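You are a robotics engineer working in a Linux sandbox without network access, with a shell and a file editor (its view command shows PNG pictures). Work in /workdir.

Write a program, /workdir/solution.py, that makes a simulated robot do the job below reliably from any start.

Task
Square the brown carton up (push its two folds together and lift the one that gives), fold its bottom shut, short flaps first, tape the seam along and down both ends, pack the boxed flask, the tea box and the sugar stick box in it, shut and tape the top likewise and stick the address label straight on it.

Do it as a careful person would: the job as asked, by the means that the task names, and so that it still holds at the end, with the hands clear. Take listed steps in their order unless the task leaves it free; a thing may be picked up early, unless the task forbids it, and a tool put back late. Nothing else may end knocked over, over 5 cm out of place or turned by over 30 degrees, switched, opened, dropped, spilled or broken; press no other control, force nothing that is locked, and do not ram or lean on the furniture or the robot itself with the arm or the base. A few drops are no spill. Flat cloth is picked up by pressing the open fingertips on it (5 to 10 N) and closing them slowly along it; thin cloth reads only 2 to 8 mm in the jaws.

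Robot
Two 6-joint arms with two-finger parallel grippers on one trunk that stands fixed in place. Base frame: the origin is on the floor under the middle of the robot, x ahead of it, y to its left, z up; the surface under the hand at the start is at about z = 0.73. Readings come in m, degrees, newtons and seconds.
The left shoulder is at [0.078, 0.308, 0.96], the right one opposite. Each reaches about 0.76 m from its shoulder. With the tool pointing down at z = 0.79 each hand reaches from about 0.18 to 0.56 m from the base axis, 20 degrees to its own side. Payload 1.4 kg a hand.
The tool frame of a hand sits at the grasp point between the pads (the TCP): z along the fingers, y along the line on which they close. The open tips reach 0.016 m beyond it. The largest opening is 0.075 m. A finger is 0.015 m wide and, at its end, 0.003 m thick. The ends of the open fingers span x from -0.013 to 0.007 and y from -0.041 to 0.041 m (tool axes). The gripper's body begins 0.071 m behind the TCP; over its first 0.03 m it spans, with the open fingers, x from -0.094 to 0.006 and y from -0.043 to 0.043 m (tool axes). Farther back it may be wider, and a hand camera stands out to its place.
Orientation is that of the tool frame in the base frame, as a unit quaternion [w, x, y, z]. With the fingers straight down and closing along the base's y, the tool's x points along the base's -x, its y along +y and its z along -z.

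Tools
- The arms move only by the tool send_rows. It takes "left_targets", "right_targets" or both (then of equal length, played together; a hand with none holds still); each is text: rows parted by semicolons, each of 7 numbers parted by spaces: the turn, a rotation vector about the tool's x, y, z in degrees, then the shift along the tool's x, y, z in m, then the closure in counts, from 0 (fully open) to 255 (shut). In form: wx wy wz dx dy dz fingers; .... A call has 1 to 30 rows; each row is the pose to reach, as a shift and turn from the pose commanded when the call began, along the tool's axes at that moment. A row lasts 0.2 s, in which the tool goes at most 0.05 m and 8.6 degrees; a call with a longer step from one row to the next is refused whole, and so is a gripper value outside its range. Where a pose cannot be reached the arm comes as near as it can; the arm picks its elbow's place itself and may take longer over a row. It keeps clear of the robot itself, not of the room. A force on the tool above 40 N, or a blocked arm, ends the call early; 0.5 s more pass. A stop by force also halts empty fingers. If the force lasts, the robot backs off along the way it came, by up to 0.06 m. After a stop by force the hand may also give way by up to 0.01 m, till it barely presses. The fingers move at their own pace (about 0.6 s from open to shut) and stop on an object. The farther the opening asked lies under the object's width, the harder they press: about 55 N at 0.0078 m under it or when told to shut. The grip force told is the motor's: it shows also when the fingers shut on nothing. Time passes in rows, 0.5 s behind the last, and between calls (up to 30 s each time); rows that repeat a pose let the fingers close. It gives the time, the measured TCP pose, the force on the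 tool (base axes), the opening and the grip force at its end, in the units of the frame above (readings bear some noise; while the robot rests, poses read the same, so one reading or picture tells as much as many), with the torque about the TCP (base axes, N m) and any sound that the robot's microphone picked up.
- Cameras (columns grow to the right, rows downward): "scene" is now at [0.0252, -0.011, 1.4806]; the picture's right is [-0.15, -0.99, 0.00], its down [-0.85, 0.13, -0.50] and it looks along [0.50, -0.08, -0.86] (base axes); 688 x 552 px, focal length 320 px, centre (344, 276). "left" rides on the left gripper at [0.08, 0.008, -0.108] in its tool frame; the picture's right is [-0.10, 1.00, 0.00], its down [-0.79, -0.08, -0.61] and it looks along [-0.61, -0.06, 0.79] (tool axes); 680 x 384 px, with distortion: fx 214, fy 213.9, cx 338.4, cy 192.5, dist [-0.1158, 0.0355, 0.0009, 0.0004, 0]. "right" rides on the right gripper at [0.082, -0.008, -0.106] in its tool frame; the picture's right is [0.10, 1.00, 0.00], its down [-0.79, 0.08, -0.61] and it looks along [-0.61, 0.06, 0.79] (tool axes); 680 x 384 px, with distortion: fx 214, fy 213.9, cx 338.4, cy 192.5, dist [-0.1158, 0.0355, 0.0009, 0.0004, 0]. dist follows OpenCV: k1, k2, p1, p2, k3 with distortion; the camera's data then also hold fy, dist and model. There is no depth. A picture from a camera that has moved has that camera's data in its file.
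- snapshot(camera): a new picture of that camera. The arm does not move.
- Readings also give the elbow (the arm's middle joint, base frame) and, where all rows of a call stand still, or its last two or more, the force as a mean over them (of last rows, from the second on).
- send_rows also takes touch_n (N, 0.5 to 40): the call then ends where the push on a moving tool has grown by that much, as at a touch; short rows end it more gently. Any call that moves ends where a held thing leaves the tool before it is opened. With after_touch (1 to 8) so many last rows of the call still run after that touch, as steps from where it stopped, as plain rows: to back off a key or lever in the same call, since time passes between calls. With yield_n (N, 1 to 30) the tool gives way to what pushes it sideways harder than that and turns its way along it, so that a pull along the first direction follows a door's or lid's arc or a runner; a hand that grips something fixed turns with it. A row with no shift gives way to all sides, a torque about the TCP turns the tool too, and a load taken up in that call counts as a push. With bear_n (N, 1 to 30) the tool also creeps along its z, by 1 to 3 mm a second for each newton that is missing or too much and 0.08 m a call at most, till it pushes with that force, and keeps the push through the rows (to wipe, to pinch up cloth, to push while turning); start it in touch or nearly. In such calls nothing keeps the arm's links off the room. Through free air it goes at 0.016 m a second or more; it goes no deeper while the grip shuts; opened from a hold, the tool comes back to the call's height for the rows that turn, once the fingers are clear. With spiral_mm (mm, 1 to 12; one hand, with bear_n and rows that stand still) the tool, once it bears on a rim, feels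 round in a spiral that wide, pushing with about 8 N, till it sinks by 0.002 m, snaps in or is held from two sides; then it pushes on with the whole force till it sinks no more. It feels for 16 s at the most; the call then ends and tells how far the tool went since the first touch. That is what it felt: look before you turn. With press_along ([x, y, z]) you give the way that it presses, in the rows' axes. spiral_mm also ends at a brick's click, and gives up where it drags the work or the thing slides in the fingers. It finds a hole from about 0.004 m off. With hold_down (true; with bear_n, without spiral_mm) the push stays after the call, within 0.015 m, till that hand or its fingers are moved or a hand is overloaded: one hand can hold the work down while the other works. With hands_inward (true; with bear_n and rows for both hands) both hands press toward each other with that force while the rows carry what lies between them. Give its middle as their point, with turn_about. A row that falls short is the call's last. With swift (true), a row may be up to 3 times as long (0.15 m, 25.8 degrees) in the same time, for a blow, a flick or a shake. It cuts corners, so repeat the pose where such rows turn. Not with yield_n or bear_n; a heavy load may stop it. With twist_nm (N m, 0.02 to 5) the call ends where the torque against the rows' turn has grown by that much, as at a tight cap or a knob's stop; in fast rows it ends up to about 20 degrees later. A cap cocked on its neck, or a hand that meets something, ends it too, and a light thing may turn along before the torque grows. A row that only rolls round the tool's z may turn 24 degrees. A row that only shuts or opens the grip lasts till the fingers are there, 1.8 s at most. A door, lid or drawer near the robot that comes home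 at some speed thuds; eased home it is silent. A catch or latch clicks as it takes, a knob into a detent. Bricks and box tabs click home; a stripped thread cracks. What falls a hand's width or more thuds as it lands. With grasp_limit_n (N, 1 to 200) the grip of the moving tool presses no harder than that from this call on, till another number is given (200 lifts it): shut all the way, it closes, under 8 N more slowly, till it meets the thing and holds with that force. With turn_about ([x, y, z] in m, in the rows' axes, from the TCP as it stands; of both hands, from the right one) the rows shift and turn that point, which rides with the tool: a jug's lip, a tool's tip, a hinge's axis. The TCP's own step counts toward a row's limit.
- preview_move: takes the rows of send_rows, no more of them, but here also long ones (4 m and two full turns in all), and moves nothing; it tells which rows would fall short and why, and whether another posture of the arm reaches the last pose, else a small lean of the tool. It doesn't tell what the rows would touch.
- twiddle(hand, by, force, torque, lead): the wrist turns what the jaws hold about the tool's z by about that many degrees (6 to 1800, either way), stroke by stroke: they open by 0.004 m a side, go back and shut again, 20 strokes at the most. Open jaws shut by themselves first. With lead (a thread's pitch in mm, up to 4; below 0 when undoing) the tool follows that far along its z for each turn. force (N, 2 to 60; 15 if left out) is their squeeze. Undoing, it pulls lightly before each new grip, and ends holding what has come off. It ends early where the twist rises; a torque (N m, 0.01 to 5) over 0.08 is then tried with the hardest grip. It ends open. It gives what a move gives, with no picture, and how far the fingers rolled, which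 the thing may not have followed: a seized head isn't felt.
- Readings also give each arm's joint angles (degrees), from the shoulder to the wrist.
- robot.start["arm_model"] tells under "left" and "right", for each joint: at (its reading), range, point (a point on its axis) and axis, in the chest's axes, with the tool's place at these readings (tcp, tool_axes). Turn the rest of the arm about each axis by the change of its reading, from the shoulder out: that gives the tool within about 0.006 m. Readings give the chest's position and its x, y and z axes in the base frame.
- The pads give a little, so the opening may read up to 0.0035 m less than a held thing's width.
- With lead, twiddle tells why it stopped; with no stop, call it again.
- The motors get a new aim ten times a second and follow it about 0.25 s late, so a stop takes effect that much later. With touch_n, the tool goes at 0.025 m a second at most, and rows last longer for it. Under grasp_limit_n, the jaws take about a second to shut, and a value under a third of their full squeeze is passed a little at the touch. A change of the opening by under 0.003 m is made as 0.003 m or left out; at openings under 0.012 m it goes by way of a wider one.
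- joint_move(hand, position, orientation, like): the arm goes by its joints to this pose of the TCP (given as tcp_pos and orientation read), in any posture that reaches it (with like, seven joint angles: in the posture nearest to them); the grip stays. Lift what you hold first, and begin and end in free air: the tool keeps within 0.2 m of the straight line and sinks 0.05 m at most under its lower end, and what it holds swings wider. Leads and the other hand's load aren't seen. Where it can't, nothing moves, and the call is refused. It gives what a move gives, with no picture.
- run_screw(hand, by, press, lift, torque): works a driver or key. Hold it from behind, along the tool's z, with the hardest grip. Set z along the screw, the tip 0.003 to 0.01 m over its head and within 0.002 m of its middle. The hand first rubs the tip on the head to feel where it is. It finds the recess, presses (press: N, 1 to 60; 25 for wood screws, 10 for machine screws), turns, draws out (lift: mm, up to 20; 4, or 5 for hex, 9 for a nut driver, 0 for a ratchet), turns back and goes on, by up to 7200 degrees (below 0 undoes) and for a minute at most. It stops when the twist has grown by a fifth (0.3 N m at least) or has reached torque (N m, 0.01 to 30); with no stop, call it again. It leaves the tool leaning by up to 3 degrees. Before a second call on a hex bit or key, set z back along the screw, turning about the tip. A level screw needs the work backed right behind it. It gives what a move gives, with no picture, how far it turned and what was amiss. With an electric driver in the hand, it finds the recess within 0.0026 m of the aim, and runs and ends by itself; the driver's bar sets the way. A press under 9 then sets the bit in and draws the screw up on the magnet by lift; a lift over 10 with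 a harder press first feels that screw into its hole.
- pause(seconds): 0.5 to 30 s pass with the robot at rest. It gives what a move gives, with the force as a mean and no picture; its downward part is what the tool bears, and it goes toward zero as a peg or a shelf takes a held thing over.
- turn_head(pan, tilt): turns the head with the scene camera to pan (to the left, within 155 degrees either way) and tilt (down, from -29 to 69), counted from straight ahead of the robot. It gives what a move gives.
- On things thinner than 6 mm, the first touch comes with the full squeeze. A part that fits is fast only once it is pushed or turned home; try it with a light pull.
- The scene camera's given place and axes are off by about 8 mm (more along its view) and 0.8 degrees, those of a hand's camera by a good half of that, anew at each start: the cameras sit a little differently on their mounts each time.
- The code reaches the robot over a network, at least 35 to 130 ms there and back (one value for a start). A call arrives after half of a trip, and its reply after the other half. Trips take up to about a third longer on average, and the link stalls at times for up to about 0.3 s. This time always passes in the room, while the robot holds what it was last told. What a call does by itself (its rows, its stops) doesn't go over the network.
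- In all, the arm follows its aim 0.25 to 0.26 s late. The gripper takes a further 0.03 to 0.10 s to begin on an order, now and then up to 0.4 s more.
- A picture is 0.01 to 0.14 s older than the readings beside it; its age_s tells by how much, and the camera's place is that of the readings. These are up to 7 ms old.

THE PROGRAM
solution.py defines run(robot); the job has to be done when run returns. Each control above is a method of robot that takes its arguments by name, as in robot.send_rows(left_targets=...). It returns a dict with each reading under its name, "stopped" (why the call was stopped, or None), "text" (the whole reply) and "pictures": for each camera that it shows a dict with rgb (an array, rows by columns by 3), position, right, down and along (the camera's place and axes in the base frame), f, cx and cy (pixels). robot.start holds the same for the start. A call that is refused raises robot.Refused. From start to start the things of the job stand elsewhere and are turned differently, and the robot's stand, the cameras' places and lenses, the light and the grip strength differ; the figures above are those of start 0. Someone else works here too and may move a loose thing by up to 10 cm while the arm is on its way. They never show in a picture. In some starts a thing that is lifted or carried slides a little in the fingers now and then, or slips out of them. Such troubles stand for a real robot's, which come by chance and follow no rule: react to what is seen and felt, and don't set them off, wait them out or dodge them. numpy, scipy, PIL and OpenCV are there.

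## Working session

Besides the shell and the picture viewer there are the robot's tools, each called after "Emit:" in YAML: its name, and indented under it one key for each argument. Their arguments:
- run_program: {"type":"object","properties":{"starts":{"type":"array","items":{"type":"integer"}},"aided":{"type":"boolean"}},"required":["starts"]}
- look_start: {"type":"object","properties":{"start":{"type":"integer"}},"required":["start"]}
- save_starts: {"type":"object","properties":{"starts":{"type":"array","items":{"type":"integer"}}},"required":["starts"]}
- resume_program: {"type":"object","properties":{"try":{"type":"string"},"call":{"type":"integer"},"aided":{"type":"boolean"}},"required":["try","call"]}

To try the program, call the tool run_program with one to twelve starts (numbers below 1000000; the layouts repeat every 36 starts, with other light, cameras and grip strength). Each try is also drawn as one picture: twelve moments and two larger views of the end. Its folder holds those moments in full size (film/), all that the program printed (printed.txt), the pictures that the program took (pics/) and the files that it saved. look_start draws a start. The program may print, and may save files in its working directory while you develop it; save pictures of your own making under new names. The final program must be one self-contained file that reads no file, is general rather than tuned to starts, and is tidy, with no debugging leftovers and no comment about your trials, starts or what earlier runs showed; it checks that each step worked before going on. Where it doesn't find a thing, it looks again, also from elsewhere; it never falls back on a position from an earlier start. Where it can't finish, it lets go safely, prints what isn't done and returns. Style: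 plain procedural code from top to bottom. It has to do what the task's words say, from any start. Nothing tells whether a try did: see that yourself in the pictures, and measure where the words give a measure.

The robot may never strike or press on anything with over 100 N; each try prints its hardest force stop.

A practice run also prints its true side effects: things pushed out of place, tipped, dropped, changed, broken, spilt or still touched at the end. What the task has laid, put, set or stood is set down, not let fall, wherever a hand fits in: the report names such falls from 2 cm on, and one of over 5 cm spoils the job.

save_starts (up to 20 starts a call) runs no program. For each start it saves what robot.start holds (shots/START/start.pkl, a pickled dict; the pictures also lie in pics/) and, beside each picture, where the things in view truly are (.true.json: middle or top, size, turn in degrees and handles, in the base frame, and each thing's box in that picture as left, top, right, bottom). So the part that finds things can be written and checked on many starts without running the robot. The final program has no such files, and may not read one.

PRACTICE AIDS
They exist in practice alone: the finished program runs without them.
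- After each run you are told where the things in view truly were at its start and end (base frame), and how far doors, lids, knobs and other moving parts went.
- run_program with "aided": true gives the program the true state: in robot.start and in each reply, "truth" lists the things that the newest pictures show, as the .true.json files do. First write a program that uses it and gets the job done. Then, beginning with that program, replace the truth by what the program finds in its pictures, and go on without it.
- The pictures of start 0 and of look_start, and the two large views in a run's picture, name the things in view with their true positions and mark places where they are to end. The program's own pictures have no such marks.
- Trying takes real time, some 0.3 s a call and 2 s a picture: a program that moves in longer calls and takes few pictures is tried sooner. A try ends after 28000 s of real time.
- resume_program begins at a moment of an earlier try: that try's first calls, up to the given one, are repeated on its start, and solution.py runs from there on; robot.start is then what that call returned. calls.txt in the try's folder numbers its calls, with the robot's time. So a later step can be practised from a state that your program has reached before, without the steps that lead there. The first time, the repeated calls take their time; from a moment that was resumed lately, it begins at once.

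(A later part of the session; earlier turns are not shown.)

```bash
cd /workdir && cat src/2_vision.py
```

```text
# ---------------------------------------------------------------- pictures

# Colours are logarithms of red/green and blue/green, counted from the table's.
NEUTRAL = (0.18, -0.13)
BROWN = (0.38, -0.43)
ORANGE = (0.62, -0.73)
RED = (1.22, -0.14)
PLATE = block((0.039, 0, 0.87), (0.238, 0.856, 0))
FINGERS = [np.array(part) / 1000 for part in (
    [[5.6, -38.3, 16], [4.2, -41.2, 16], [-6.1, -37.5, 13.6], [-39.5, -37.5, -32.6], [7, -43.9, -12.8]],
    [[-39.5, -37.5, -32.6], [7, -43.9, -12.8], [7, -64.1, -61.7]],
    [[5, 37.7, 16], [4.8, 40.1, 16], [-7.4, 37.5, 14.9], [-39.7, 37.5, -36], [7, 43.9, -13.2]],
    [[-39.7, 37.5, -36], [7, 43.9, -13.2], [7, 59.4, -50.5], [7, 59.5, -70]])]


def project(view, points):
    d = (points - view["position"]) @ view["axes"]
    return view["middle"] + view["f"] * d[..., :2] / np.maximum(d[..., 2:], 0.02)


def on_level(view, pixels, z):
    rays = np.c_[(pixels - view["middle"]) / view["f"], np.ones(len(pixels))] @ view["axes"].T
    return view["position"] + rays * (z - view["position"][2]) / rays[:, 2:]


def corrected(view, error):
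    """The view of a camera that is shifted and turned on its mount."""
    return dict(view, position=view["position"] + view["axes"] @ error[:3], axes=view["axes"] @ Rotation.from_rotvec(error[3:]).as_matrix())


def carried(view, old, new):
    """The view of a camera that rides along from one pose of the tool to another."""
    R = new[1] @ old[1].T
    return dict(view, position=new[0] + R @ (view["position"] - old[0]), axes=R @ view["axes"])


def develop(picture, camera):
    """A picture without distortion and its colours, where the robot's readings place it."""
    rgb = np.asarray(picture["rgb"])
    if picture.get("dist") is not None:
        lens = np.array([[picture["f"], 0, picture["cx"]], [0, picture["fy"], picture["cy"]], [0, 0, 1]])
        rgb = cv2.undistort(rgb, lens, np.array(picture["dist"], float))
    light = np.log(cv2.GaussianBlur(rgb.astype(np.float32), (0, 0), 0.7) + 1)
    colour = np.dstack([light[..., 0] - light[..., 1], light[..., 2] - light[..., 1], light[..., 1]])
    if camera not in STATE["table colour"]:
        bright = colour[colour[..., 2] > np.percentile(colour[..., 2], 30)]
        blueness = bright[:, 1] - bright[:, 0]
        STATE["table colour"][camera] = np.median(bright[blueness > np.percentile(blueness, 95) - 0.08], axis=0)
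    return {"rgb": rgb, "colour": colour - STATE["table colour"][camera], "f": picture["f"], "position": np.array(picture["position"]),
            "axes": np.column_stack([picture[k] for k in ("right", "down", "along")]),
            "middle": np.array([picture["cx"], picture["cy"]]) - 0.5, "print": 7 if camera == "scene" else 31}


def look(camera="scene"):
    """A new picture, from where the camera truly is, with the parts marked that the arms hide."""
    picture = STATE["robot"].snapshot(camera=camera)["pictures"][camera]
    view = corrected(develop(picture, camera), STATE["mount"][camera])
    if camera in HANDS:
        view = carried(view, read_pose(camera), pose(camera))
    arms = np.zeros(view["rgb"].shape[:2], np.uint8)
    for hand in HANDS:
        middles, radii = present_body(hand)
        middles, radii = np.vstack([middles, np.linspace(root(hand), middles[0], 6)]), np.r_[radii, np.full(6, 0.06)]
        for pixel, depth, radius in zip(project(view, middles), (middles - view["position"]) @ view["axes"][:, 2], radii):
            if depth > 0.05:
                cv2.circle(arms, (int(pixel[0]), int(pixel[1])), int(view["f"] * (radius + 0.02) / depth), 1, -1)
    grey = (distance(view, NEUTRAL) < 0.13) | (view["colour"][..., 2] < -1.6)
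    solid = cv2.morphologyEx((grey * arms).astype(np.uint8), cv2.MORPH_OPEN, np.ones((4, 4)))
    return dict(view, hidden=cv2.dilate(solid, np.ones((5, 5))) > 0)


def distance(view, colour):
    return np.hypot(view["colour"][..., 0] - colour[0], view["colour"][..., 1] - colour[1])


def tinted(view, colour):
    """Evidence for a colour: +1 on it, -1 on the table and on grey, NaN on other colours and behind the arms."""
    length = np.hypot(*colour)
    along = view["colour"][..., :2] @ colour / length
    aside = view["colour"][..., :2] @ (colour[1], -colour[0]) / length
    other = (np.abs(aside) > 0.16 + 0.1 * length) & (distance(view, NEUTRAL) > 0.13)
    return np.where(other | view["hidden"], np.nan, np.clip(2 * along / length - 1, -1, 1)).astype(np.float32)


def without_print(evidence, width):
    """Evidence for a convex thing with the print and the glare on it left out; these may cut it by this width."""
    patches = cv2.morphologyEx(cv2.morphologyEx((evidence > 0).astype(np.uint8), cv2.MORPH_OPEN, np.ones((3, 3))), cv2.MORPH_CLOSE, np.ones((width, width)))
    for contour in cv2.findContours(patches, cv2.RETR_EXTERNAL, cv2.CHAIN_APPROX_SIMPLE)[0]:
        hull = cv2.convexHull(contour)
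        if cv2.contourArea(hull) < 1.7 * cv2.contourArea(contour):
            cv2.fillConvexPoly(patches, hull, 1)
    return np.where((cv2.erode(patches, np.ones((5, 5))) > 0) & ~(evidence > 0.5), 0.5, evidence)


def in_front(view, points):
    return ((points - view["position"]) @ view["axes"][:, 2]).min() > 0.03


def outline(view, parts):
    mask = np.zeros(view["rgb"].shape[:2], np.uint8)
    for part in parts:
        if in_front(view, part):
            cv2.fillConvexPoly(mask, cv2.convexHull(np.round(16 * project(view, part)).astype(np.int32)), 1, shift=4)
    return mask


def edge_points(view, parts, evidence, reach):
    """Where the evidence steps down near the outline of the parts: the two corners of each edge, the place between
    them, the outward direction and the pixel."""
    uv, first, spots = project(view, np.concatenate(parts)), 0, [np.zeros((0, 3))]
    for part in parts:
        hull = first + cv2.convexHull(uv[first:first + len(part)].astype(np.float32), returnPoints=False)[:, 0]
        first += len(part)
        for i, j in zip(hull, np.roll(hull, -1)) if in_front(view, part) else ():
            count = min(int(np.linalg.norm(uv[j] - uv[i]) / 2.5), 60)
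            spots.append(np.c_[np.full(count, i), np.full(count, j), (np.arange(count) + 0.5) / max(count, 1)])
    i, j, part = np.concatenate(spots).T
    i, j, part = i.astype(int), j.astype(int), part[:, None]
    along = (uv[j] - uv[i]) / np.linalg.norm(uv[j] - uv[i], axis=1)[:, None]
    out = along[:, ::-1] * [1, -1]
    at = uv[i] + part * (uv[j] - uv[i])
    outer = map_coordinates(outline(view, parts), (at + 1.8 * out).T[::-1], order=0, cval=1) == 0
    i, j, part, along, out, at = (a[outer] for a in (i, j, part, along, out, at))
    offsets = np.arange(-reach - 2, reach + 2.1, 0.25)
    across = at[:, None] + offsets[:, None] * out[:, None]
    line = np.mean([map_coordinates(evidence, (across + k * along[:, None]).T[::-1], order=1, cval=np.nan).T for k in (-1, 0, 1)], axis=0)
    step = np.nan_to_num(sum(line[:, 8 - k:len(offsets) - 8 - k] - line[:, 8 + k:len(offsets) - 8 + k] for k in (2, 4, 6, 8)) / 8)
    best = (step * (1 - 0.3 * (offsets[8:-8] / reach) ** 2)).argmax(1)
    keep = (step.max(1) > 0.3) & (best > 0) & (best < step.shape[1] - 1)
    return [a[keep] for a in (i, j, part, out, at + offsets[8 + best][:, None] * out)]


def fit(scenes, guess, spread, reaches=(10, 6, 3, 2)):
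    """Moves a model till its outline lies on the steps of the evidence. scenes(x) gives, for each picture, the view,
    the model's convex parts and the evidence. Returns x and how many points of the outline agree with it."""
    x, spread = np.array(guess, float), np.array(spread, float)
    for reach in reaches:
        found = [edge_points(*scene, reach) for scene in scenes(x)]

        def misfit(x):
            gaps = []
            for (view, parts, _), (i, j, part, out, at) in zip(scenes(x), found):
                uv = project(view, np.concatenate(parts))
                gaps.append(((uv[i] + part * (uv[j] - uv[i]) - at) * out).sum(1))
            return np.concatenate(gaps)

        gaps, step = misfit(x), np.zeros(len(x))
        slopes = np.column_stack([(misfit(x + 0.01 * change) - gaps) / 0.01 for change in np.diag(spread)])
        for scale in (1, 0.5, 0.25, 0.25, 0.25):
            weights = 1 / (1 + ((gaps + slopes @ step) / (scale * reach)) ** 2) / max(reach, 3) ** 2
            step = -np.linalg.solve(slopes.T * weights @ slopes + np.eye(len(x)), slopes.T * weights @ gaps + (x - guess) / spread)
        x = x + step * spread
    return x, int((np.abs(gaps + slopes @ step) < 1).sum())


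def climb(view, model, evidence, guess, spread):
    """Shifts a model till it covers as much of the evidence as it can. Returns what it covers and its parameters."""
    evidence = np.nan_to_num(evidence)

    def cover(x):
        mask = outline(view, model(x))
        left, top, width, height = cv2.boundingRect(mask)
        window = np.s_[top:top + height, left:left + width]
        return (evidence[window] * mask[window]).sum() - 3 * (((x - guess) / spread) ** 2).sum()

    x = np.array(guess, float)
    best = cover(x)
    for scale in (1, 0.5, 0.25, 0.12):
        for _ in range(8):
            before = best
            for change in np.vstack([np.diag(spread), -np.diag(spread)]) * scale:
                score = cover(x + change)
                if score > best:
                    best, x = score, x + change
            if best == before:
                break
    return best, x


def locate(view, model, evidence, guesses, spread):
    """The parameters of a model that suit a picture best, and how well they do: 1 for a whole and sharp match."""
    spread = np.array(spread, float)
    x = max((climb(view, model, evidence, np.array(guess, float), spread) for guess in guesses), key=lambda found: found[0])[1]
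    x = fit(lambda x: [(view, model(x), evidence)], x, spread)[0]
    mask = outline(view, model(x))
    width = int(np.sqrt(mask.sum()) / 8) * 2 + 5
    band = np.ones((width, width))
    inside, around = evidence[mask > cv2.erode(mask, band)], evidence[cv2.dilate(mask, band) > mask]
    if min(np.isfinite(inside).sum() - 0.3 * len(inside), np.isfinite(around).sum() - 0.3 * len(around)) <= 0:
        return x, 0.0
    return x, (np.nanmean(inside) - np.nanmean(around)) / 2


def blobs(view, evidence, z, count=2):
    """Where the largest patches of evidence lie over the table, taken to be at the height z."""
    mask = cv2.morphologyEx((np.nan_to_num(evidence) > 0).astype(np.uint8), cv2.MORPH_CLOSE, np.ones((5, 5)))
    _, _, stats, middles = cv2.connectedComponentsWithStats(cv2.morphologyEx(mask, cv2.MORPH_OPEN, np.ones((3, 3))))
    spots = on_level(view, middles[1:], z)[np.argsort(-stats[1:, cv2.CC_STAT_AREA]), :2]
    near, left = STATE["edges"]
    return spots[(spots[:, 0] > near - 0.05) & (spots[:, 0] < 1.05) & (spots[:, 1] < left + 0.05) & (spots[:, 1] > -0.9)][:count]


# ---------------------------------------------------------------- the things

BOXES = {"flask": ((0.17, 0.054, 0.054), (-0.13, 0.07)), "tea": ((0.115, 0.052, 0.042), (-0.27, -0.46)), "sugar": ((0.11, 0.045, 0.035), (0.63, 0.07))}
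ROLL = np.array([[0.033 + 0.055 * cos(a), 0.0075 + 0.055 * sin(a), w] for a in range(0, 360, 20) for w in (-0.024, 0.024)])
GUN = [ROLL, block((-0.09, -0.018, 0), (0.126, 0.022, 0.03))]
LABEL = block((-0.026, 0, 0.075), (0.114, 0.076, 0))
LEAFLET = np.array([[-0.0965, -0.21, 0], [-0.0965, 0.21, 0], [0.06, -0.21, 0.265], [0.06, 0.21, 0.265]])
FLAT = [np.array([[u + du, v, np.interp(v, (0.035, 0.203), (0.0135, 0.0055))] for du in (0, 0.091) for v in strip])
        for u in (-0.1365, -0.0455, 0.0455) for strip in ((0.203, 0.12), (0.12, 0.035), (0.035, -0.045), (-0.045, -0.125), (-0.125, -0.203))]


def shape(name, view):
    """A thing's parts in its own frame, the evidence for it in a picture, its size and the yaws at which to look for it."""
    light = np.where(view["hidden"], np.nan, view["colour"][..., 2])
    if name in BOXES:
        size, colour = BOXES[name]
        size = THINGS[name][2] if name in THINGS else size
        return [block((0, 0, size[2] / 2), size)], without_print(tinted(view, colour), view["print"]), size, range(0, 180, 45)
    if name == "gun":
        warm = np.maximum(view["colour"][..., :2] @ (1.0, -1.0) - 0.3, 2 * view["colour"][..., 0] - 1.2)
        warm = np.where(np.isnan(light) | (distance(view, BROWN) < 0.12), np.nan, np.clip(3 * warm - 1.5, -1, 1))
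        return [part + 0.029 * Z for part in GUN], warm, (0.307, 0.125, 0.058), range(0, 360, 45)
    if name == "feeder":
        dark = np.where(distance(view, NEUTRAL) < 0.12, 1, np.clip(-2.5 * light - 1.2, -1, 1))
        dark = np.where(np.isnan(light) | (distance(view, (0.08, -0.04)) > 0.2) | (view["colour"][..., 0] < -0.06), -1, dark)
        return [block((0, 0, 0.0375), (0.118, 0.12, 0.075)), LABEL], dark, (0.118, 0.12, 0.075), (-20, 20)
    if name == "leaflet":
        white = np.where(distance(view, NEUTRAL) < 0.1, np.clip(8 * light - 2.4, -1, 1), -1)
        return [LEAFLET], without_print(np.where(np.isnan(light), np.nan, white), 31), (0.193, 0.42, 0.265), (-15, 15)
    return FLAT, tinted(view, BROWN), (0.273, 0.413, 0.014), (-20, 20)


def find(name, view):
    """Looks for a thing near where it was, then anywhere on the table, and notes its place. Tells whether it is seen."""
    parts, evidence, size, yaws = shape(name, view)
    spread = (0.02, 0.02, 12)
    x, match = None, 0
    if name in THINGS:
        centre, yaw, _ = THINGS[name]
        x, match = locate(view, lambda x: posed(parts, *x), evidence, [(*centre[:2], yaw)], spread)
    if match < 0.6:
        guesses = [(*spot, yaw) for spot in blobs(view, evidence, TABLE + size[2] / 2) for yaw in yaws]
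        if guesses:
            x, match = max((x, match), locate(view, lambda x: posed(parts, *x), evidence, guesses, spread), key=lambda found: found[1])
    STATE.setdefault("match", {})[name] = match
    if match > 0.5:
        THINGS[name] = (on_table(*x[:2]), wrap(x[2]), size)
    return match > 0.5


def find_edges(view):
    """The x of the table's near edge and the y of its left edge."""
    blue = ((distance(view, (0, 0)) < 0.07) & (view["colour"][..., 2] > -0.45)).astype(np.uint8)
    _, labels, stats, _ = cv2.connectedComponentsWithStats(cv2.morphologyEx(blue, cv2.MORPH_OPEN, np.ones((3, 3))))
    spots = on_level(view, np.argwhere(labels == 1 + stats[1:, cv2.CC_STAT_AREA].argmax())[:, ::-1], TABLE)
    STATE["edges"] = np.percentile(spots[:, 0], 0.5), np.percentile(spots[:, 1], 99.7)


def survey(*needed):
    """Notes anew where all loose things are. Where a needed one isn't seen, looks again with the hands aside and the head turned."""
    for pan in (None, -10, 15, -35):
        if pan is not None:
            rest(*[hand for hand in HANDS if not ARMS[hand]["held"] and not ARMS[hand]["way"][3].any()])
            STATE["robot"].turn_head(pan=pan, tilt=62)
        view = look()
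        seen = [name for name in sorted({*THINGS, *needed} - {"carton"}) if find(name, view)]
        if pan is not None:
            STATE["robot"].turn_head(pan=-10, tilt=62)
        if set(needed) <= set(seen):
            return view
    raise Trouble("can't find the " + " and the ".join(sorted(set(needed) - set(seen))))


# ---------------------------------------------------------------- the carton

# A standing carton's yaw points to its far long wall; a lying one's along its flaps, from the near ones to the far ones.
RIM = {"bottom up": 0.187, "upright": 0.105}
LYING = {"lying": (0.273, 0.247, 0.177), "on end": (0.193, 0.177, 0.247)}
FLAP = 0.085
OPEN, SHUT = (0, 0, 0, 0), (90, 90, 90, 90)


def carton_parts(form, shear, folds):
    """The walls and the upper flaps (left, near, right, far), which are folded inward by these angles."""
    if form in LYING:
        walls = block((0, 0, LYING[form][2] / 2), LYING[form])
        return [walls + np.outer(walls[:, 2], sin(shear) * Y + (cos(shear) - 1) * Z)]
    rim = np.array([[x, y + x * sin(shear), RIM[form]] for x, y in ((0.0885, 0.1235), (-0.0885, 0.1235), (-0.0885, -0.1235), (0.0885, -0.1235))])
    parts = [np.vstack([rim, rim * [1, 1, 0]])]
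    for a, b, fold in zip(rim, np.roll(rim, -1, axis=0), folds):
        edge = FLAP * (cos(fold) * Z + sin(fold) * np.cross(Z, b - a) / np.linalg.norm(b - a))
        parts.append(np.array([a, b, a + edge, b + edge]))
    return parts


def carton_at(form, place, folds=OPEN):
    size = LYING[form] if form in LYING else (0.177, 0.247, RIM[form] + 0.004 + FLAP * cos(min(*folds, 90)))
    return on_table(*place[0][:2]), place[1], size


def note_carton(form, place, folds=OPEN):
    THINGS["carton"] = carton_at(form, place, folds)
    STATE.update(form=form, folds=np.array(folds, float))


def on_rim(form, place):
    return on_table(*place[0][:2]) + RIM.get(form, 0) * Z, place[1]


def find_carton(folds=None, loose=4):
    """Looks for the carton where it should be, then wider, and notes how it stands. Its flaps should be within about
    `loose` of `folds`. Returns the middle of its rim (of its footprint while it lies) and its yaw."""
    form, (centre, yaw, size) = STATE["form"], THINGS["carton"]
    folds = STATE["folds"] if folds is None else folds
    spread = (0.02, 0.02, 12, 2 if "bottom" in STATE["taped"] else 15 if form == "lying" else 5) + (loose,) * 4
    for wide in (False, True):
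        view = look()
        evidence, places = tinted(view, BROWN), [(*centre[:2], yaw)]
        if wide:
            places += [(*spot, yaw + more) for spot in blobs(view, evidence, TABLE + size[2] / 2, 1) for more in (-30, 0, 30)]
        x, match = locate(view, lambda x: posed(carton_parts(form, x[3], x[4:]), *x[:3]), evidence,
                          [(*place, 0, *folds) for place in places], spread)
        STATE.setdefault("match", {})["carton"] = match
        if match > 0.7:
            note_carton(form, (x[:2], x[2]), x[4:])
            STATE["shear"] = x[3]
            return on_rim(form, THINGS["carton"])
    raise Trouble("the carton isn't seen " + form)


# ---------------------------------------------------------------- calibration

LOOKS = {"left": [((0.30, 0.12, 0.90), (-25, 85, 0)), ((0.42, 0.10, 0.88), (-40, 60, 0)), ((0.40, 0.20, 0.90), (20, 75, 0)),
                  ((0.42, 0.05, 0.90), (-75, 35, 50)), ((0.42, 0.05, 0.90), (-60, 30, -60))],
         "right": [((0.30, -0.30, 0.90), (20, 85, 0)), ((0.42, -0.25, 0.88), (5, 55, 0)), ((0.40, -0.45, 0.90), (30, 70, 0)),
                   ((0.43, -0.28, 0.88), (55, 46, 0)), ((0.42, -0.22, 0.90), (20, 30, -90))]}


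def calibrate_scene():
    """Finds how the scene camera sits on its mount from the outline of the robot's own base plate."""
    STATE["robot"].turn_head(pan=-10, tilt=62)
    view = look()
    dark = -2 * np.exp(2 * view["colour"][..., 2])
    error, agree = fit(lambda x: [(corrected(view, x), [PLATE], dark)], np.zeros(6), (0.01, 0.01, 0.02, 0.02, 0.02, 0.02), (14, 7, 4, 2, 2))
    check(agree > 60, "the base plate isn't seen")
    STATE["mount"]["scene"] = STATE["mount"]["scene"] + error
    find_edges(corrected(view, error))


def take_looks(hand):
    """Pictures of the things from several postures, each with the pose at which it was taken."""
    looks = []
    for p, angles in LOOKS[hand]:
        travel(hand, way(p, tool(*angles), WIDE))
        looks.append((look(hand), joints(hand), pose(hand)))
    rest(hand)
    return looks


def calibrate_arm(hand, looks, home):
    """Finds the hand camera's place from the fingers in its pictures, then the offsets of the joints from the things in them.
    The readings' position is about true in the posture `home`."""
    view, _, (p, R) = looks[0]
    light = np.log(cv2.GaussianBlur(np.max([v["rgb"].mean(2) for v, _, _ in looks], axis=0), (0, 0), 0.7) + 1)
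    dark = 1 - (np.clip(light - np.median(light[300:330, 300:380]), 0.15, 0.75) - 0.15) / 0.3
    fingers = [p + (part * [1, SIDE[hand], 1]) @ R.T for part in FINGERS]
    mount = fit(lambda x: [(corrected(view, np.r_[x, 0, 0, 0]), fingers, dark)], np.zeros(3), np.full(3, 0.005), (24, 16, 10, 5, 3, 2))[0]
    marks = []
    for view, q, at in looks:
        for name in (*BOXES, "flat"):
            parts, evidence = shape(name, view)[:2]
            marks.append((posed(parts, *THINGS[name][0][:2], THINGS[name][1]), evidence))

    def shift(x):
        return forward(hand, home)[0][4] - forward(hand, home + x[:6])[0][4] + x[6:9]

    def scenes(x):
        views = []
        for view, q, at in looks:
            points, axes = forward(hand, q + x[:6])
            views += [carried(corrected(view, np.r_[mount, x[9:]]), at, (points[4] + shift(x), axes))] * 4
        return [(view, *mark) for view, mark in zip(views, marks)]

    x, agree = fit(scenes, np.zeros(12), (0.7, 0.7, 0.7, 2.5, 2.5, 2.5) + (0.002,) * 3 + (0.005,) * 3, (24, 16, 10, 6, 3, 2))
    check(agree > 300, "the %s hand's pictures don't match the scene" % hand)
    STATE["mount"][hand] = np.r_[mount, x[9:]]
    STATE.setdefault("match", {})[hand] = agree
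    ARMS[hand].update(offset=x[:6], shift=shift(x))
    ARMS[hand]["way"] = way(*pose(hand), WIDE)


def get_bearings():
    rest(*HANDS)
    STATE["table colour"].clear()
    calibrate_scene()
    THINGS.clear()
    names = (*BOXES, "flat", "gun", "feeder", "leaflet")
    survey(*names)
    STATE.setdefault("gun place", THINGS["gun"])
    for hand in HANDS:
        if not ARMS[hand]["offset"].any():
            before, looks = dict(THINGS), take_looks(hand)
            survey(*names)
            check(all(apart(before[name], THINGS[name]) < 0.015 for name in (*BOXES, "flat")), "something was moved")
            calibrate_arm(hand, looks, ARMS[hand]["home"])
```

```bash
cd /workdir && cat src/3_things.py src/4_erect.py
```

```text
# ---------------------------------------------------------------- moving loose things

# A grasp is a thing's name with the TCP's place and the tool's axes in the thing's own frame.
WEIGHT = {"flask": 2.5, "tea": 0.7, "sugar": 1.0, "gun": 3.8}
GUN_BALLS = np.array([[0.033, 0.0075, 0.029, 0.06], [0.1, -0.035, 0.029, 0.036], [0.135, -0.045, 0.029, 0.03],
                      [-0.09, -0.018, 0.029, 0.02], [-0.135, -0.018, 0.029, 0.02]])
HANDLE = np.array([-0.052, -0.018, 0.026])
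FOR_TAPING = ("gun", HANDLE, tool(180, 105))


def box_grasp(name, pitch, ahead):
    return name, np.array([ahead, 0, THINGS[name][2][2] - 0.004]), tool(0, pitch)


def holding(grasp, origin, axes, width=0.0, borne=1.0, push=(0, 0, 0), at=(0, 0, 0)):
    """The way that puts a grasped thing's frame at `origin`, bears part of its weight and pushes at its point `at`."""
    name, spot, grip = grasp
    weight, balance = borne * WEIGHT[name] * Z, np.array([0.02 * (name == "gun"), 0, 0.025])
    twist = np.cross(axes @ (balance - spot), weight) + np.cross(axes @ (at - spot), push)
    return way(origin + axes @ spot, axes @ grip, width, weight + push, twist=twist)


def over(grasp, place, rise, width=0.0, borne=0.0):
    return holding(grasp, place[0] + rise * Z, turn(Z, place[1]), width, borne)


def cover(grasp):
    """Balls, in the tool's axes, that cover a grasped thing."""
    name, spot, grip = grasp
    balls = GUN_BALLS
    if name in BOXES:
        length, width, height = THINGS[name][2]
        balls = np.array([[x, 0, height / 2, 0.65 * width] for x in np.linspace(-0.5, 0.5, 4) * (length - width)])
    return [np.c_[(balls[:, :3] - spot) @ grip, balls[:, 3]]]


def grasp_ease(hand, grasp, place, things):
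    return ease(hand, [over(grasp, place, rise, WIDE) for rise in (0, 0.06)], things)


def pick_up(hand, grasp, yaw):
    """Takes a thing, whose yaw is counted as `yaw`, and lifts it a little."""
    name = grasp[0]
    place = THINGS[name] = (THINGS[name][0], yaw, THINGS[name][2])
    travel(hand, over(grasp, place, 0.06, WIDE))
    if find(name, look(hand)) and apart(place, THINGS[name]) < 0.015:
        place = blend(place, (THINGS[name][0], yaw + wrap(THINGS[name][1] - yaw, 180)), 0.6)
    else:
        rest(hand)
        survey(name)
        check(apart(place, THINGS[name]) < 0.012, "the %s was moved" % name)
        travel(hand, over(grasp, place, 0.06, WIDE))
    move(hand, over(grasp, place, 0.04, WIDE), speed=0.1)
    trim(hand)
    move(hand, over(grasp, place, 0, WIDE), speed=0.08)
    check(lag(hand)[2] < 0.01, "the fingers don't get down beside the " + name)
    move(hand, over(grasp, place, 0), grasp_limit_n=200 if name == "gun" else 14)
    check(opening(hand) > 0.015, "the %s isn't in the jaws" % name)
    ARMS[hand].update(held=cover(grasp), grasp=grasp, source=(*place[:2], THINGS.pop(name)[2]))
    move(hand, over(grasp, place, 0.01, borne=1), over(grasp, place, 0.05, borne=1), speed=0.08)


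def put_down(hand, place):
    grasp = ARMS[hand]["grasp"]
    travel(hand, over(grasp, place, 0.05, borne=1))
    move(hand, over(grasp, place, 0.02, borne=1), speed=0.1)
    trim(hand)
    move(hand, over(grasp, place, 0, borne=1), over(grasp, place, -0.004), speed=0.05)
    width = min(opening(hand) + 0.025, WIDE)
    ARMS[hand]["held"] = []
    THINGS[grasp[0]] = (*place[:2], ARMS[hand]["source"][2])
    move(hand, over(grasp, place, 0, width))
    move(hand, over(grasp, place, 0.07, width), speed=0.1)


def gun_grasp(start, goal, things):
    """How well the gun can be moved from its handle's end, from where the wrist can turn it far, and the best grasp for that."""
    grasps = [("gun", HANDLE, tool(0, pitch)) for pitch in (65, 75, 55, 85, 45, 38)]
    return max(((min(grasp_ease("right", grasp, place, things) for place in (start, goal)), grasp) for grasp in grasps), key=lambda found: found[0])


def shift_gun(goal):
    pick_up("right", gun_grasp(THINGS["gun"], goal, obstacles("gun"))[1], THINGS["gun"][1])
    put_down("right", goal)


def dragging(place, top, rise=0.0, push=(0, 0, 0)):
    R, tip = tool(place[1], 80), on_table(*place[0][:2]) + (top + rise) * Z
    return way(tip - R @ TIP, R, WIDE, push, tip)


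def drag(start, goal, top, press):
    """Slides the carton over the table with the open fingertips pressed on its top."""
    travel("right", dragging(start, top, 0.05))
    move("right", dragging(start, top, 0.015), speed=0.08)
    trim("right")
    shift = (goal[0] - start[0]) * [1, 1, 0]
    pull = 0.45 * press * shift / max(np.linalg.norm(shift), 0.02)
    move("right", dragging(start, top), dragging(start, top, 0, -press * Z), speed=0.05)
    move("right", *[dragging(blend(start, goal, part), top, 0, pull - press * Z) for part in (0, 0.25, 0.5, 0.75, 1)], speed=0.06, spin=20)
    move("right", dragging(goal, top, 0, -press * Z), dragging(goal, top), dragging(goal, top, 0.06), speed=0.08)


# ---------------------------------------------------------------- squaring and turning the carton

# The flat carton gives only to a push right at the level of its creases. Each hand gets an edge of a fingertip to that
# level by standing its other finger on the table.
SPAN = 0.41
LEFT_EDGE = np.array([0, -0.003, 0.016])
RIGHT_EDGE = np.array([0, 0.0128, 0.016])


def at_left_fold(flat, out=0.0, rise=0.0, push=0.0, down=0.0):
    centre, yaw = flat[:2]
    v, R = heading(yaw + 90), tool(yaw - 68, 50, -90)
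    edge = centre + (SPAN / 2 + out) * v + (0.0037 + rise) * Z
    return way(edge - R @ LEFT_EDGE, R, 0, -push * v - down * Z, edge)


def at_right_fold(flat, span, tilt, push=0.0, down=0.0, rise=0.0):
    """The finger's edge `span` from the left fold, on a line tilted up from the table, pushing toward that fold."""
    centre, yaw = flat[:2]
    v, R = heading(yaw + 90), tool(yaw + 68, 67, 90)
    edge = centre + (SPAN / 2 - span * cos(tilt)) * v + (0.01 + span * sin(tilt) + rise) * Z
    return way(edge - R @ RIGHT_EDGE, R, 0.019, push * (cos(tilt) * v - sin(tilt) * Z) - down * Z, edge)


def opened_to(flat, angle):
    """The side of the right hand's shut fingers leads the lifted fold to where the walls stand at this angle."""
    centre, yaw = flat[:2]
    v, lean = heading(yaw + 90), np.interp(angle, (60, 105, 125), (5, 33, 40))
    across, up = 0.237 + 0.167 * cos(angle), 0.167 * sin(angle)
    slope = np.interp(angle, (90, 120), (np.degrees(np.arctan2(up, across)), 85))
    R = turn(Z, yaw) @ turn(X, -lean) @ turn(Y, -np.interp(lean, (20, 40), (8, 22))) @ tool(0, 90)
    point = centre + (SPAN / 2 - across) * v + (0.008 + up) * Z
    return way(point - R @ [0, 0.007, 0.006], R, 0, 3 * (cos(slope) * v - sin(slope) * Z), point)


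def tube_of(flat):
    return flat[0] + 0.1 * heading(flat[1] + 90), flat[1]


def squaring_ease(flat, things):
    flat = (flat[0] + 0.018 * heading(flat[1] + 90), flat[1])
    return min(ease("left", [at_left_fold(flat, 0, 0, 6, 5), at_left_fold(flat, 0.07, 0.06), at_left_fold(flat, 0.14, 0.18)], things),
               ease("right", [at_right_fold(flat, SPAN + 0.035, 0), at_right_fold(flat, SPAN, 20, 18), opened_to(flat, 105), opened_to(flat, 145)], things))


def pop_open(flat):
    """Pushes the two folds together and lifts the right one till the walls part. Returns where the carton then lies."""
    yaw, v = flat[1], heading(flat[1] + 90)
    flat, clear_of = (flat[0] + 0.018 * v, yaw), SPAN + 0.035
    travel("left", at_left_fold(flat, 0, 0.06))
    travel("right", at_right_fold(flat, clear_of, 0, rise=0.06))
    follow({"left": [at_left_fold(flat, 0, 0.015)], "right": [at_right_fold(flat, clear_of, 0, rise=0.015)]}, speed=0.1, grasp_limit_n=200)
    trim(*HANDS)
    follow({"left": [at_left_fold(flat), at_left_fold(flat, down=5)],
            "right": [at_right_fold(flat, clear_of, 0), at_right_fold(flat, clear_of, 0, down=2.5)]}, speed=0.04)
    rise = lag("right")[2]
    move("right", at_right_fold(flat, SPAN, 0, 1, 0.5, rise), at_right_fold(flat, SPAN, 0, 8, 1, rise), speed=0.04)
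    fold = point_of("right", RIGHT_EDGE) + SPAN * v
    out = (point_of("left", LEFT_EDGE) - fold) @ v
    check(-0.015 < out < 0.025, "the fingers aren't at the folds")
    flat = (flat[0] + ((fold - flat[0]) @ v - SPAN / 2) * v, yaw)
    follow({"left": [at_left_fold(flat, out, 0, 3, 5)], "right": [at_right_fold(flat, SPAN, tilt, 9, -0.5) for tilt in (2, 8, 14, 20)]}, speed=0.1)
    for push in range(11, 28, 2):
        follow({"left": [at_left_fold(flat, out, 0, 0.4 * push, 4)] * 6, "right": [at_right_fold(flat, SPAN, 20, push, -0.5)] * 6}, speed=0.08)
        if np.linalg.norm(point_of("right", RIGHT_EDGE) - fold) < SPAN - 0.02:
            follow({"left": [at_left_fold(flat, out, 0, 2, 3)], "right": [opened_to(flat, angle) for angle in (60, 70, 80, 90, 102)]}, speed=0.06)
            move("left", at_left_fold(flat, out + 0.003), at_left_fold(flat, 0.07, 0.06), at_left_fold(flat, 0.14, 0.18))
            return flat
    follow({"left": [at_left_fold(flat, out, 0, 2, 4)], "right": [at_right_fold(flat, SPAN, tilt, 7) for tilt in (20, 10, 0)]}, speed=0.1)
    raise Trouble("the folds don't give")


def square_carton():
    prepare("flat")
    if apart(THINGS["flat"], PLAN["square"]) > 0.02:
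        drag(THINGS["flat"], PLAN["square"], 0.012, 5)
        THINGS["flat"] = (*PLAN["square"], THINGS["flat"][2])
        rest("right")
        survey("flat")
    flat = pop_open(THINGS["flat"])
    del THINGS["flat"]
    note_carton("lying", (flat[0] + 0.085 * heading(flat[1] + 90), flat[1]))
    move("right", *[opened_to(flat, angle) for angle in (*range(115, 146, 10), 145, *range(140, 80, -10))], speed=0.06)
    p, R = pose("right")
    move("right", way(p - 0.05 * heading(flat[1] + 90) + 0.05 * Z, R), speed=0.08)
    rest(*HANDS)
    find_carton()
    check(abs(STATE["shear"]) < 20, "the carton isn't square")


def standing_up(form, start, goal, swing, k, pitch, flap, part, rise=0.0, back=0.0, width=0.0):
    """The right hand on the upper near flap of a lying carton, which is tipped by `k` about its far lower edge while that
    edge slides `part` of the way. The hand is pitched by `pitch` and swung by `swing`, the flap raised by `flap`."""
    depth, _, high = LYING[form]
    high -= 0.004
    foot, yaw = blend((on_table(*start[0][:2]) + depth / 2 * heading(start[1]), start[1]), (goal[0] - high / 2 * heading(goal[1]), goal[1]), part)
    hinge = (depth - FLAP) * (sin(k) * Z - cos(k) * X) + high * (cos(k) * Z + sin(k) * X)
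    p = foot + rise * Z + turn(Z, yaw) @ (hinge + 0.07 * (sin(flap) * Z - cos(flap) * X) + back * (sin(pitch) * Z - cos(pitch) * X))
    return way(p, turn(Z, yaw) @ turn(Y, pitch) @ tool(swing, 0, -90), width, 0.5 * Z * (k > 0))


def standing_ease(form, start, goal, things, first=0):
    """How well the right hand can stand the carton up, and its best swing for that."""
    stages = ((0, 34, 0, 0, 0, 0.045, 0.05), (0, 34, 0, 0), (42, 42, 42, 0.4), (64, 64, 64, 1, 0.008), (78, 66, 66, 1), (90, 54, 88, 1, 0.02, 0.035, WIDE))[first:]
    return max((ease("right", [standing_up(form, start, goal, swing, *stage) for stage in stages], things) - abs(swing - 20) / 300, swing)
               for swing in (0, 10, 20, 35))


def stand_up(goal):
    """Pinches the upper near flap and stands the carton on its far end. `goal` has the yaw of the way it tips."""
    form, start = STATE["form"], find_carton()
    swing = standing_ease(form, start, goal, obstacles("carton"))[1]

    def at(*stage):
        return standing_up(form, start, goal, swing, *stage)

    travel("right", at(0, 34, 0, 0, 0, 0.045, 0.05))
    move("right", at(0, 34, 0, 0, 0, 0, 0.05), *[at(0, 34, 5, 0, 0, 0, 0.014)] * 3, at(22, 34, 27, 0, 0, 0, 0.014), speed=0.1, grasp_limit_n=15)
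    move("right", at(22, 34, 30, 0))
    check(opening("right") > 0.0015, "the flap isn't in the jaws")
    move("right", at(34, 34, 34, 0.1, 0.004), at(42, 42, 42, 0.4, 0.012), at(55, 55, 55, 0.8, 0.012), at(64, 64, 64, 1, 0.008), speed=0.12, spin=30)
    move("right", at(66, 66, 66, 1, -0.002), at(78, 66, 66, 1, -0.002), speed=0.06, spin=25)
    note_carton(*(("bottom up", goal) if form == "lying" else ("upright", (goal[0], goal[1] + 90))))
    move("right", *[at(78, 66, 72, 1, 0, 0, 0.02)] * 2, at(84, 64, 84, 1, 0, 0, 0.03), at(90, 62, 92, 1, 0, 0, 0.04),
         at(90, 62, 86, 1, 0, 0, WIDE), at(90, 54, 88, 1, 0.02, 0.035, WIDE), speed=0.06)
    rest("right")
    find_carton()


def stand_bottom_up():
    prepare()
    stand_up(PLAN["shut bottom up"])


def tumbling(hand, start, goal, k, out=0.0, rise=0.0, push=0.0):
    """A hand's outer finger on a long wall at the near end of the bottom-up carton, which is tipped by `k` toward its far end."""
    side = SIDE[hand]
    near, yaw = blend((on_table(*start[0][:2]) + 0.1 * heading(start[1] + 90), start[1] - 90), (goal[0] + 0.04 * heading(goal[1]), goal[1]), min(k / 70, 1))
    outward = side * heading(yaw + 90)
    R = turn(Z, yaw) @ turn(Y, np.interp(k, (0, 90), (22, 84) if side > 0 else (44, 76)) - 90) @ turn(X, -side * 42) @ tool(0, 90)
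    tip = near + (0.2235 * sin(k) + 0.128 * cos(k) + rise) * Z + (0.0885 + out) * outward
    return way(tip - R @ [-0.003, side * WIDE / 2, 0.016], R, WIDE, -push * outward + 0.4 * Z * (k > 0), tip)


def tumbling_ease(start, goal, things, count=5):
    stages = ((0, 0.045, 0.03), (0, 0, 0, 5), (45, 0, 0, 5), (90, 0, 0.04, 5), (90, 0.05, 0.03))[:count]
    return min(ease(hand, [tumbling(hand, start, goal, *stage) for stage in stages], things) for hand in HANDS)


def lay_on_end():
    """Lifts the near end of the bottom-up carton between both hands till it hangs, and sets it down on its far end."""
    prepare()
    start, goal = find_carton(), PLAN["on end"]

    def at(*stage):
        return lambda hand: tumbling(hand, start, goal, *stage)

    for hand in HANDS:
        travel(hand, at(0, 0.045, 0.03)(hand))
    both(at(0, 0.03), at(0, 0.015), speed=0.12, grasp_limit_n=200)
    trim(*HANDS)
    both(at(0, 0, 0, 5), speed=0.06)
    both(*[at(k, 0, rise, 5) for k, rise in ((10, 0.005), (25, 0.005), (45, 0.005), (60, 0.012), (90, 0.04))], speed=0.08, spin=30)
    both(at(90, 0, -0.008, 5), speed=0.06)
    untrim(*HANDS)
    both(at(90), at(90, 0.02), at(90, 0.05, 0.03), speed=0.1)
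    note_carton("on end", goal)
    rest(*HANDS)
    find_carton()


def stand_upright():
    prepare()
    stand_up((PLAN["pack"][0], PLAN["pack"][1] - 90))
```

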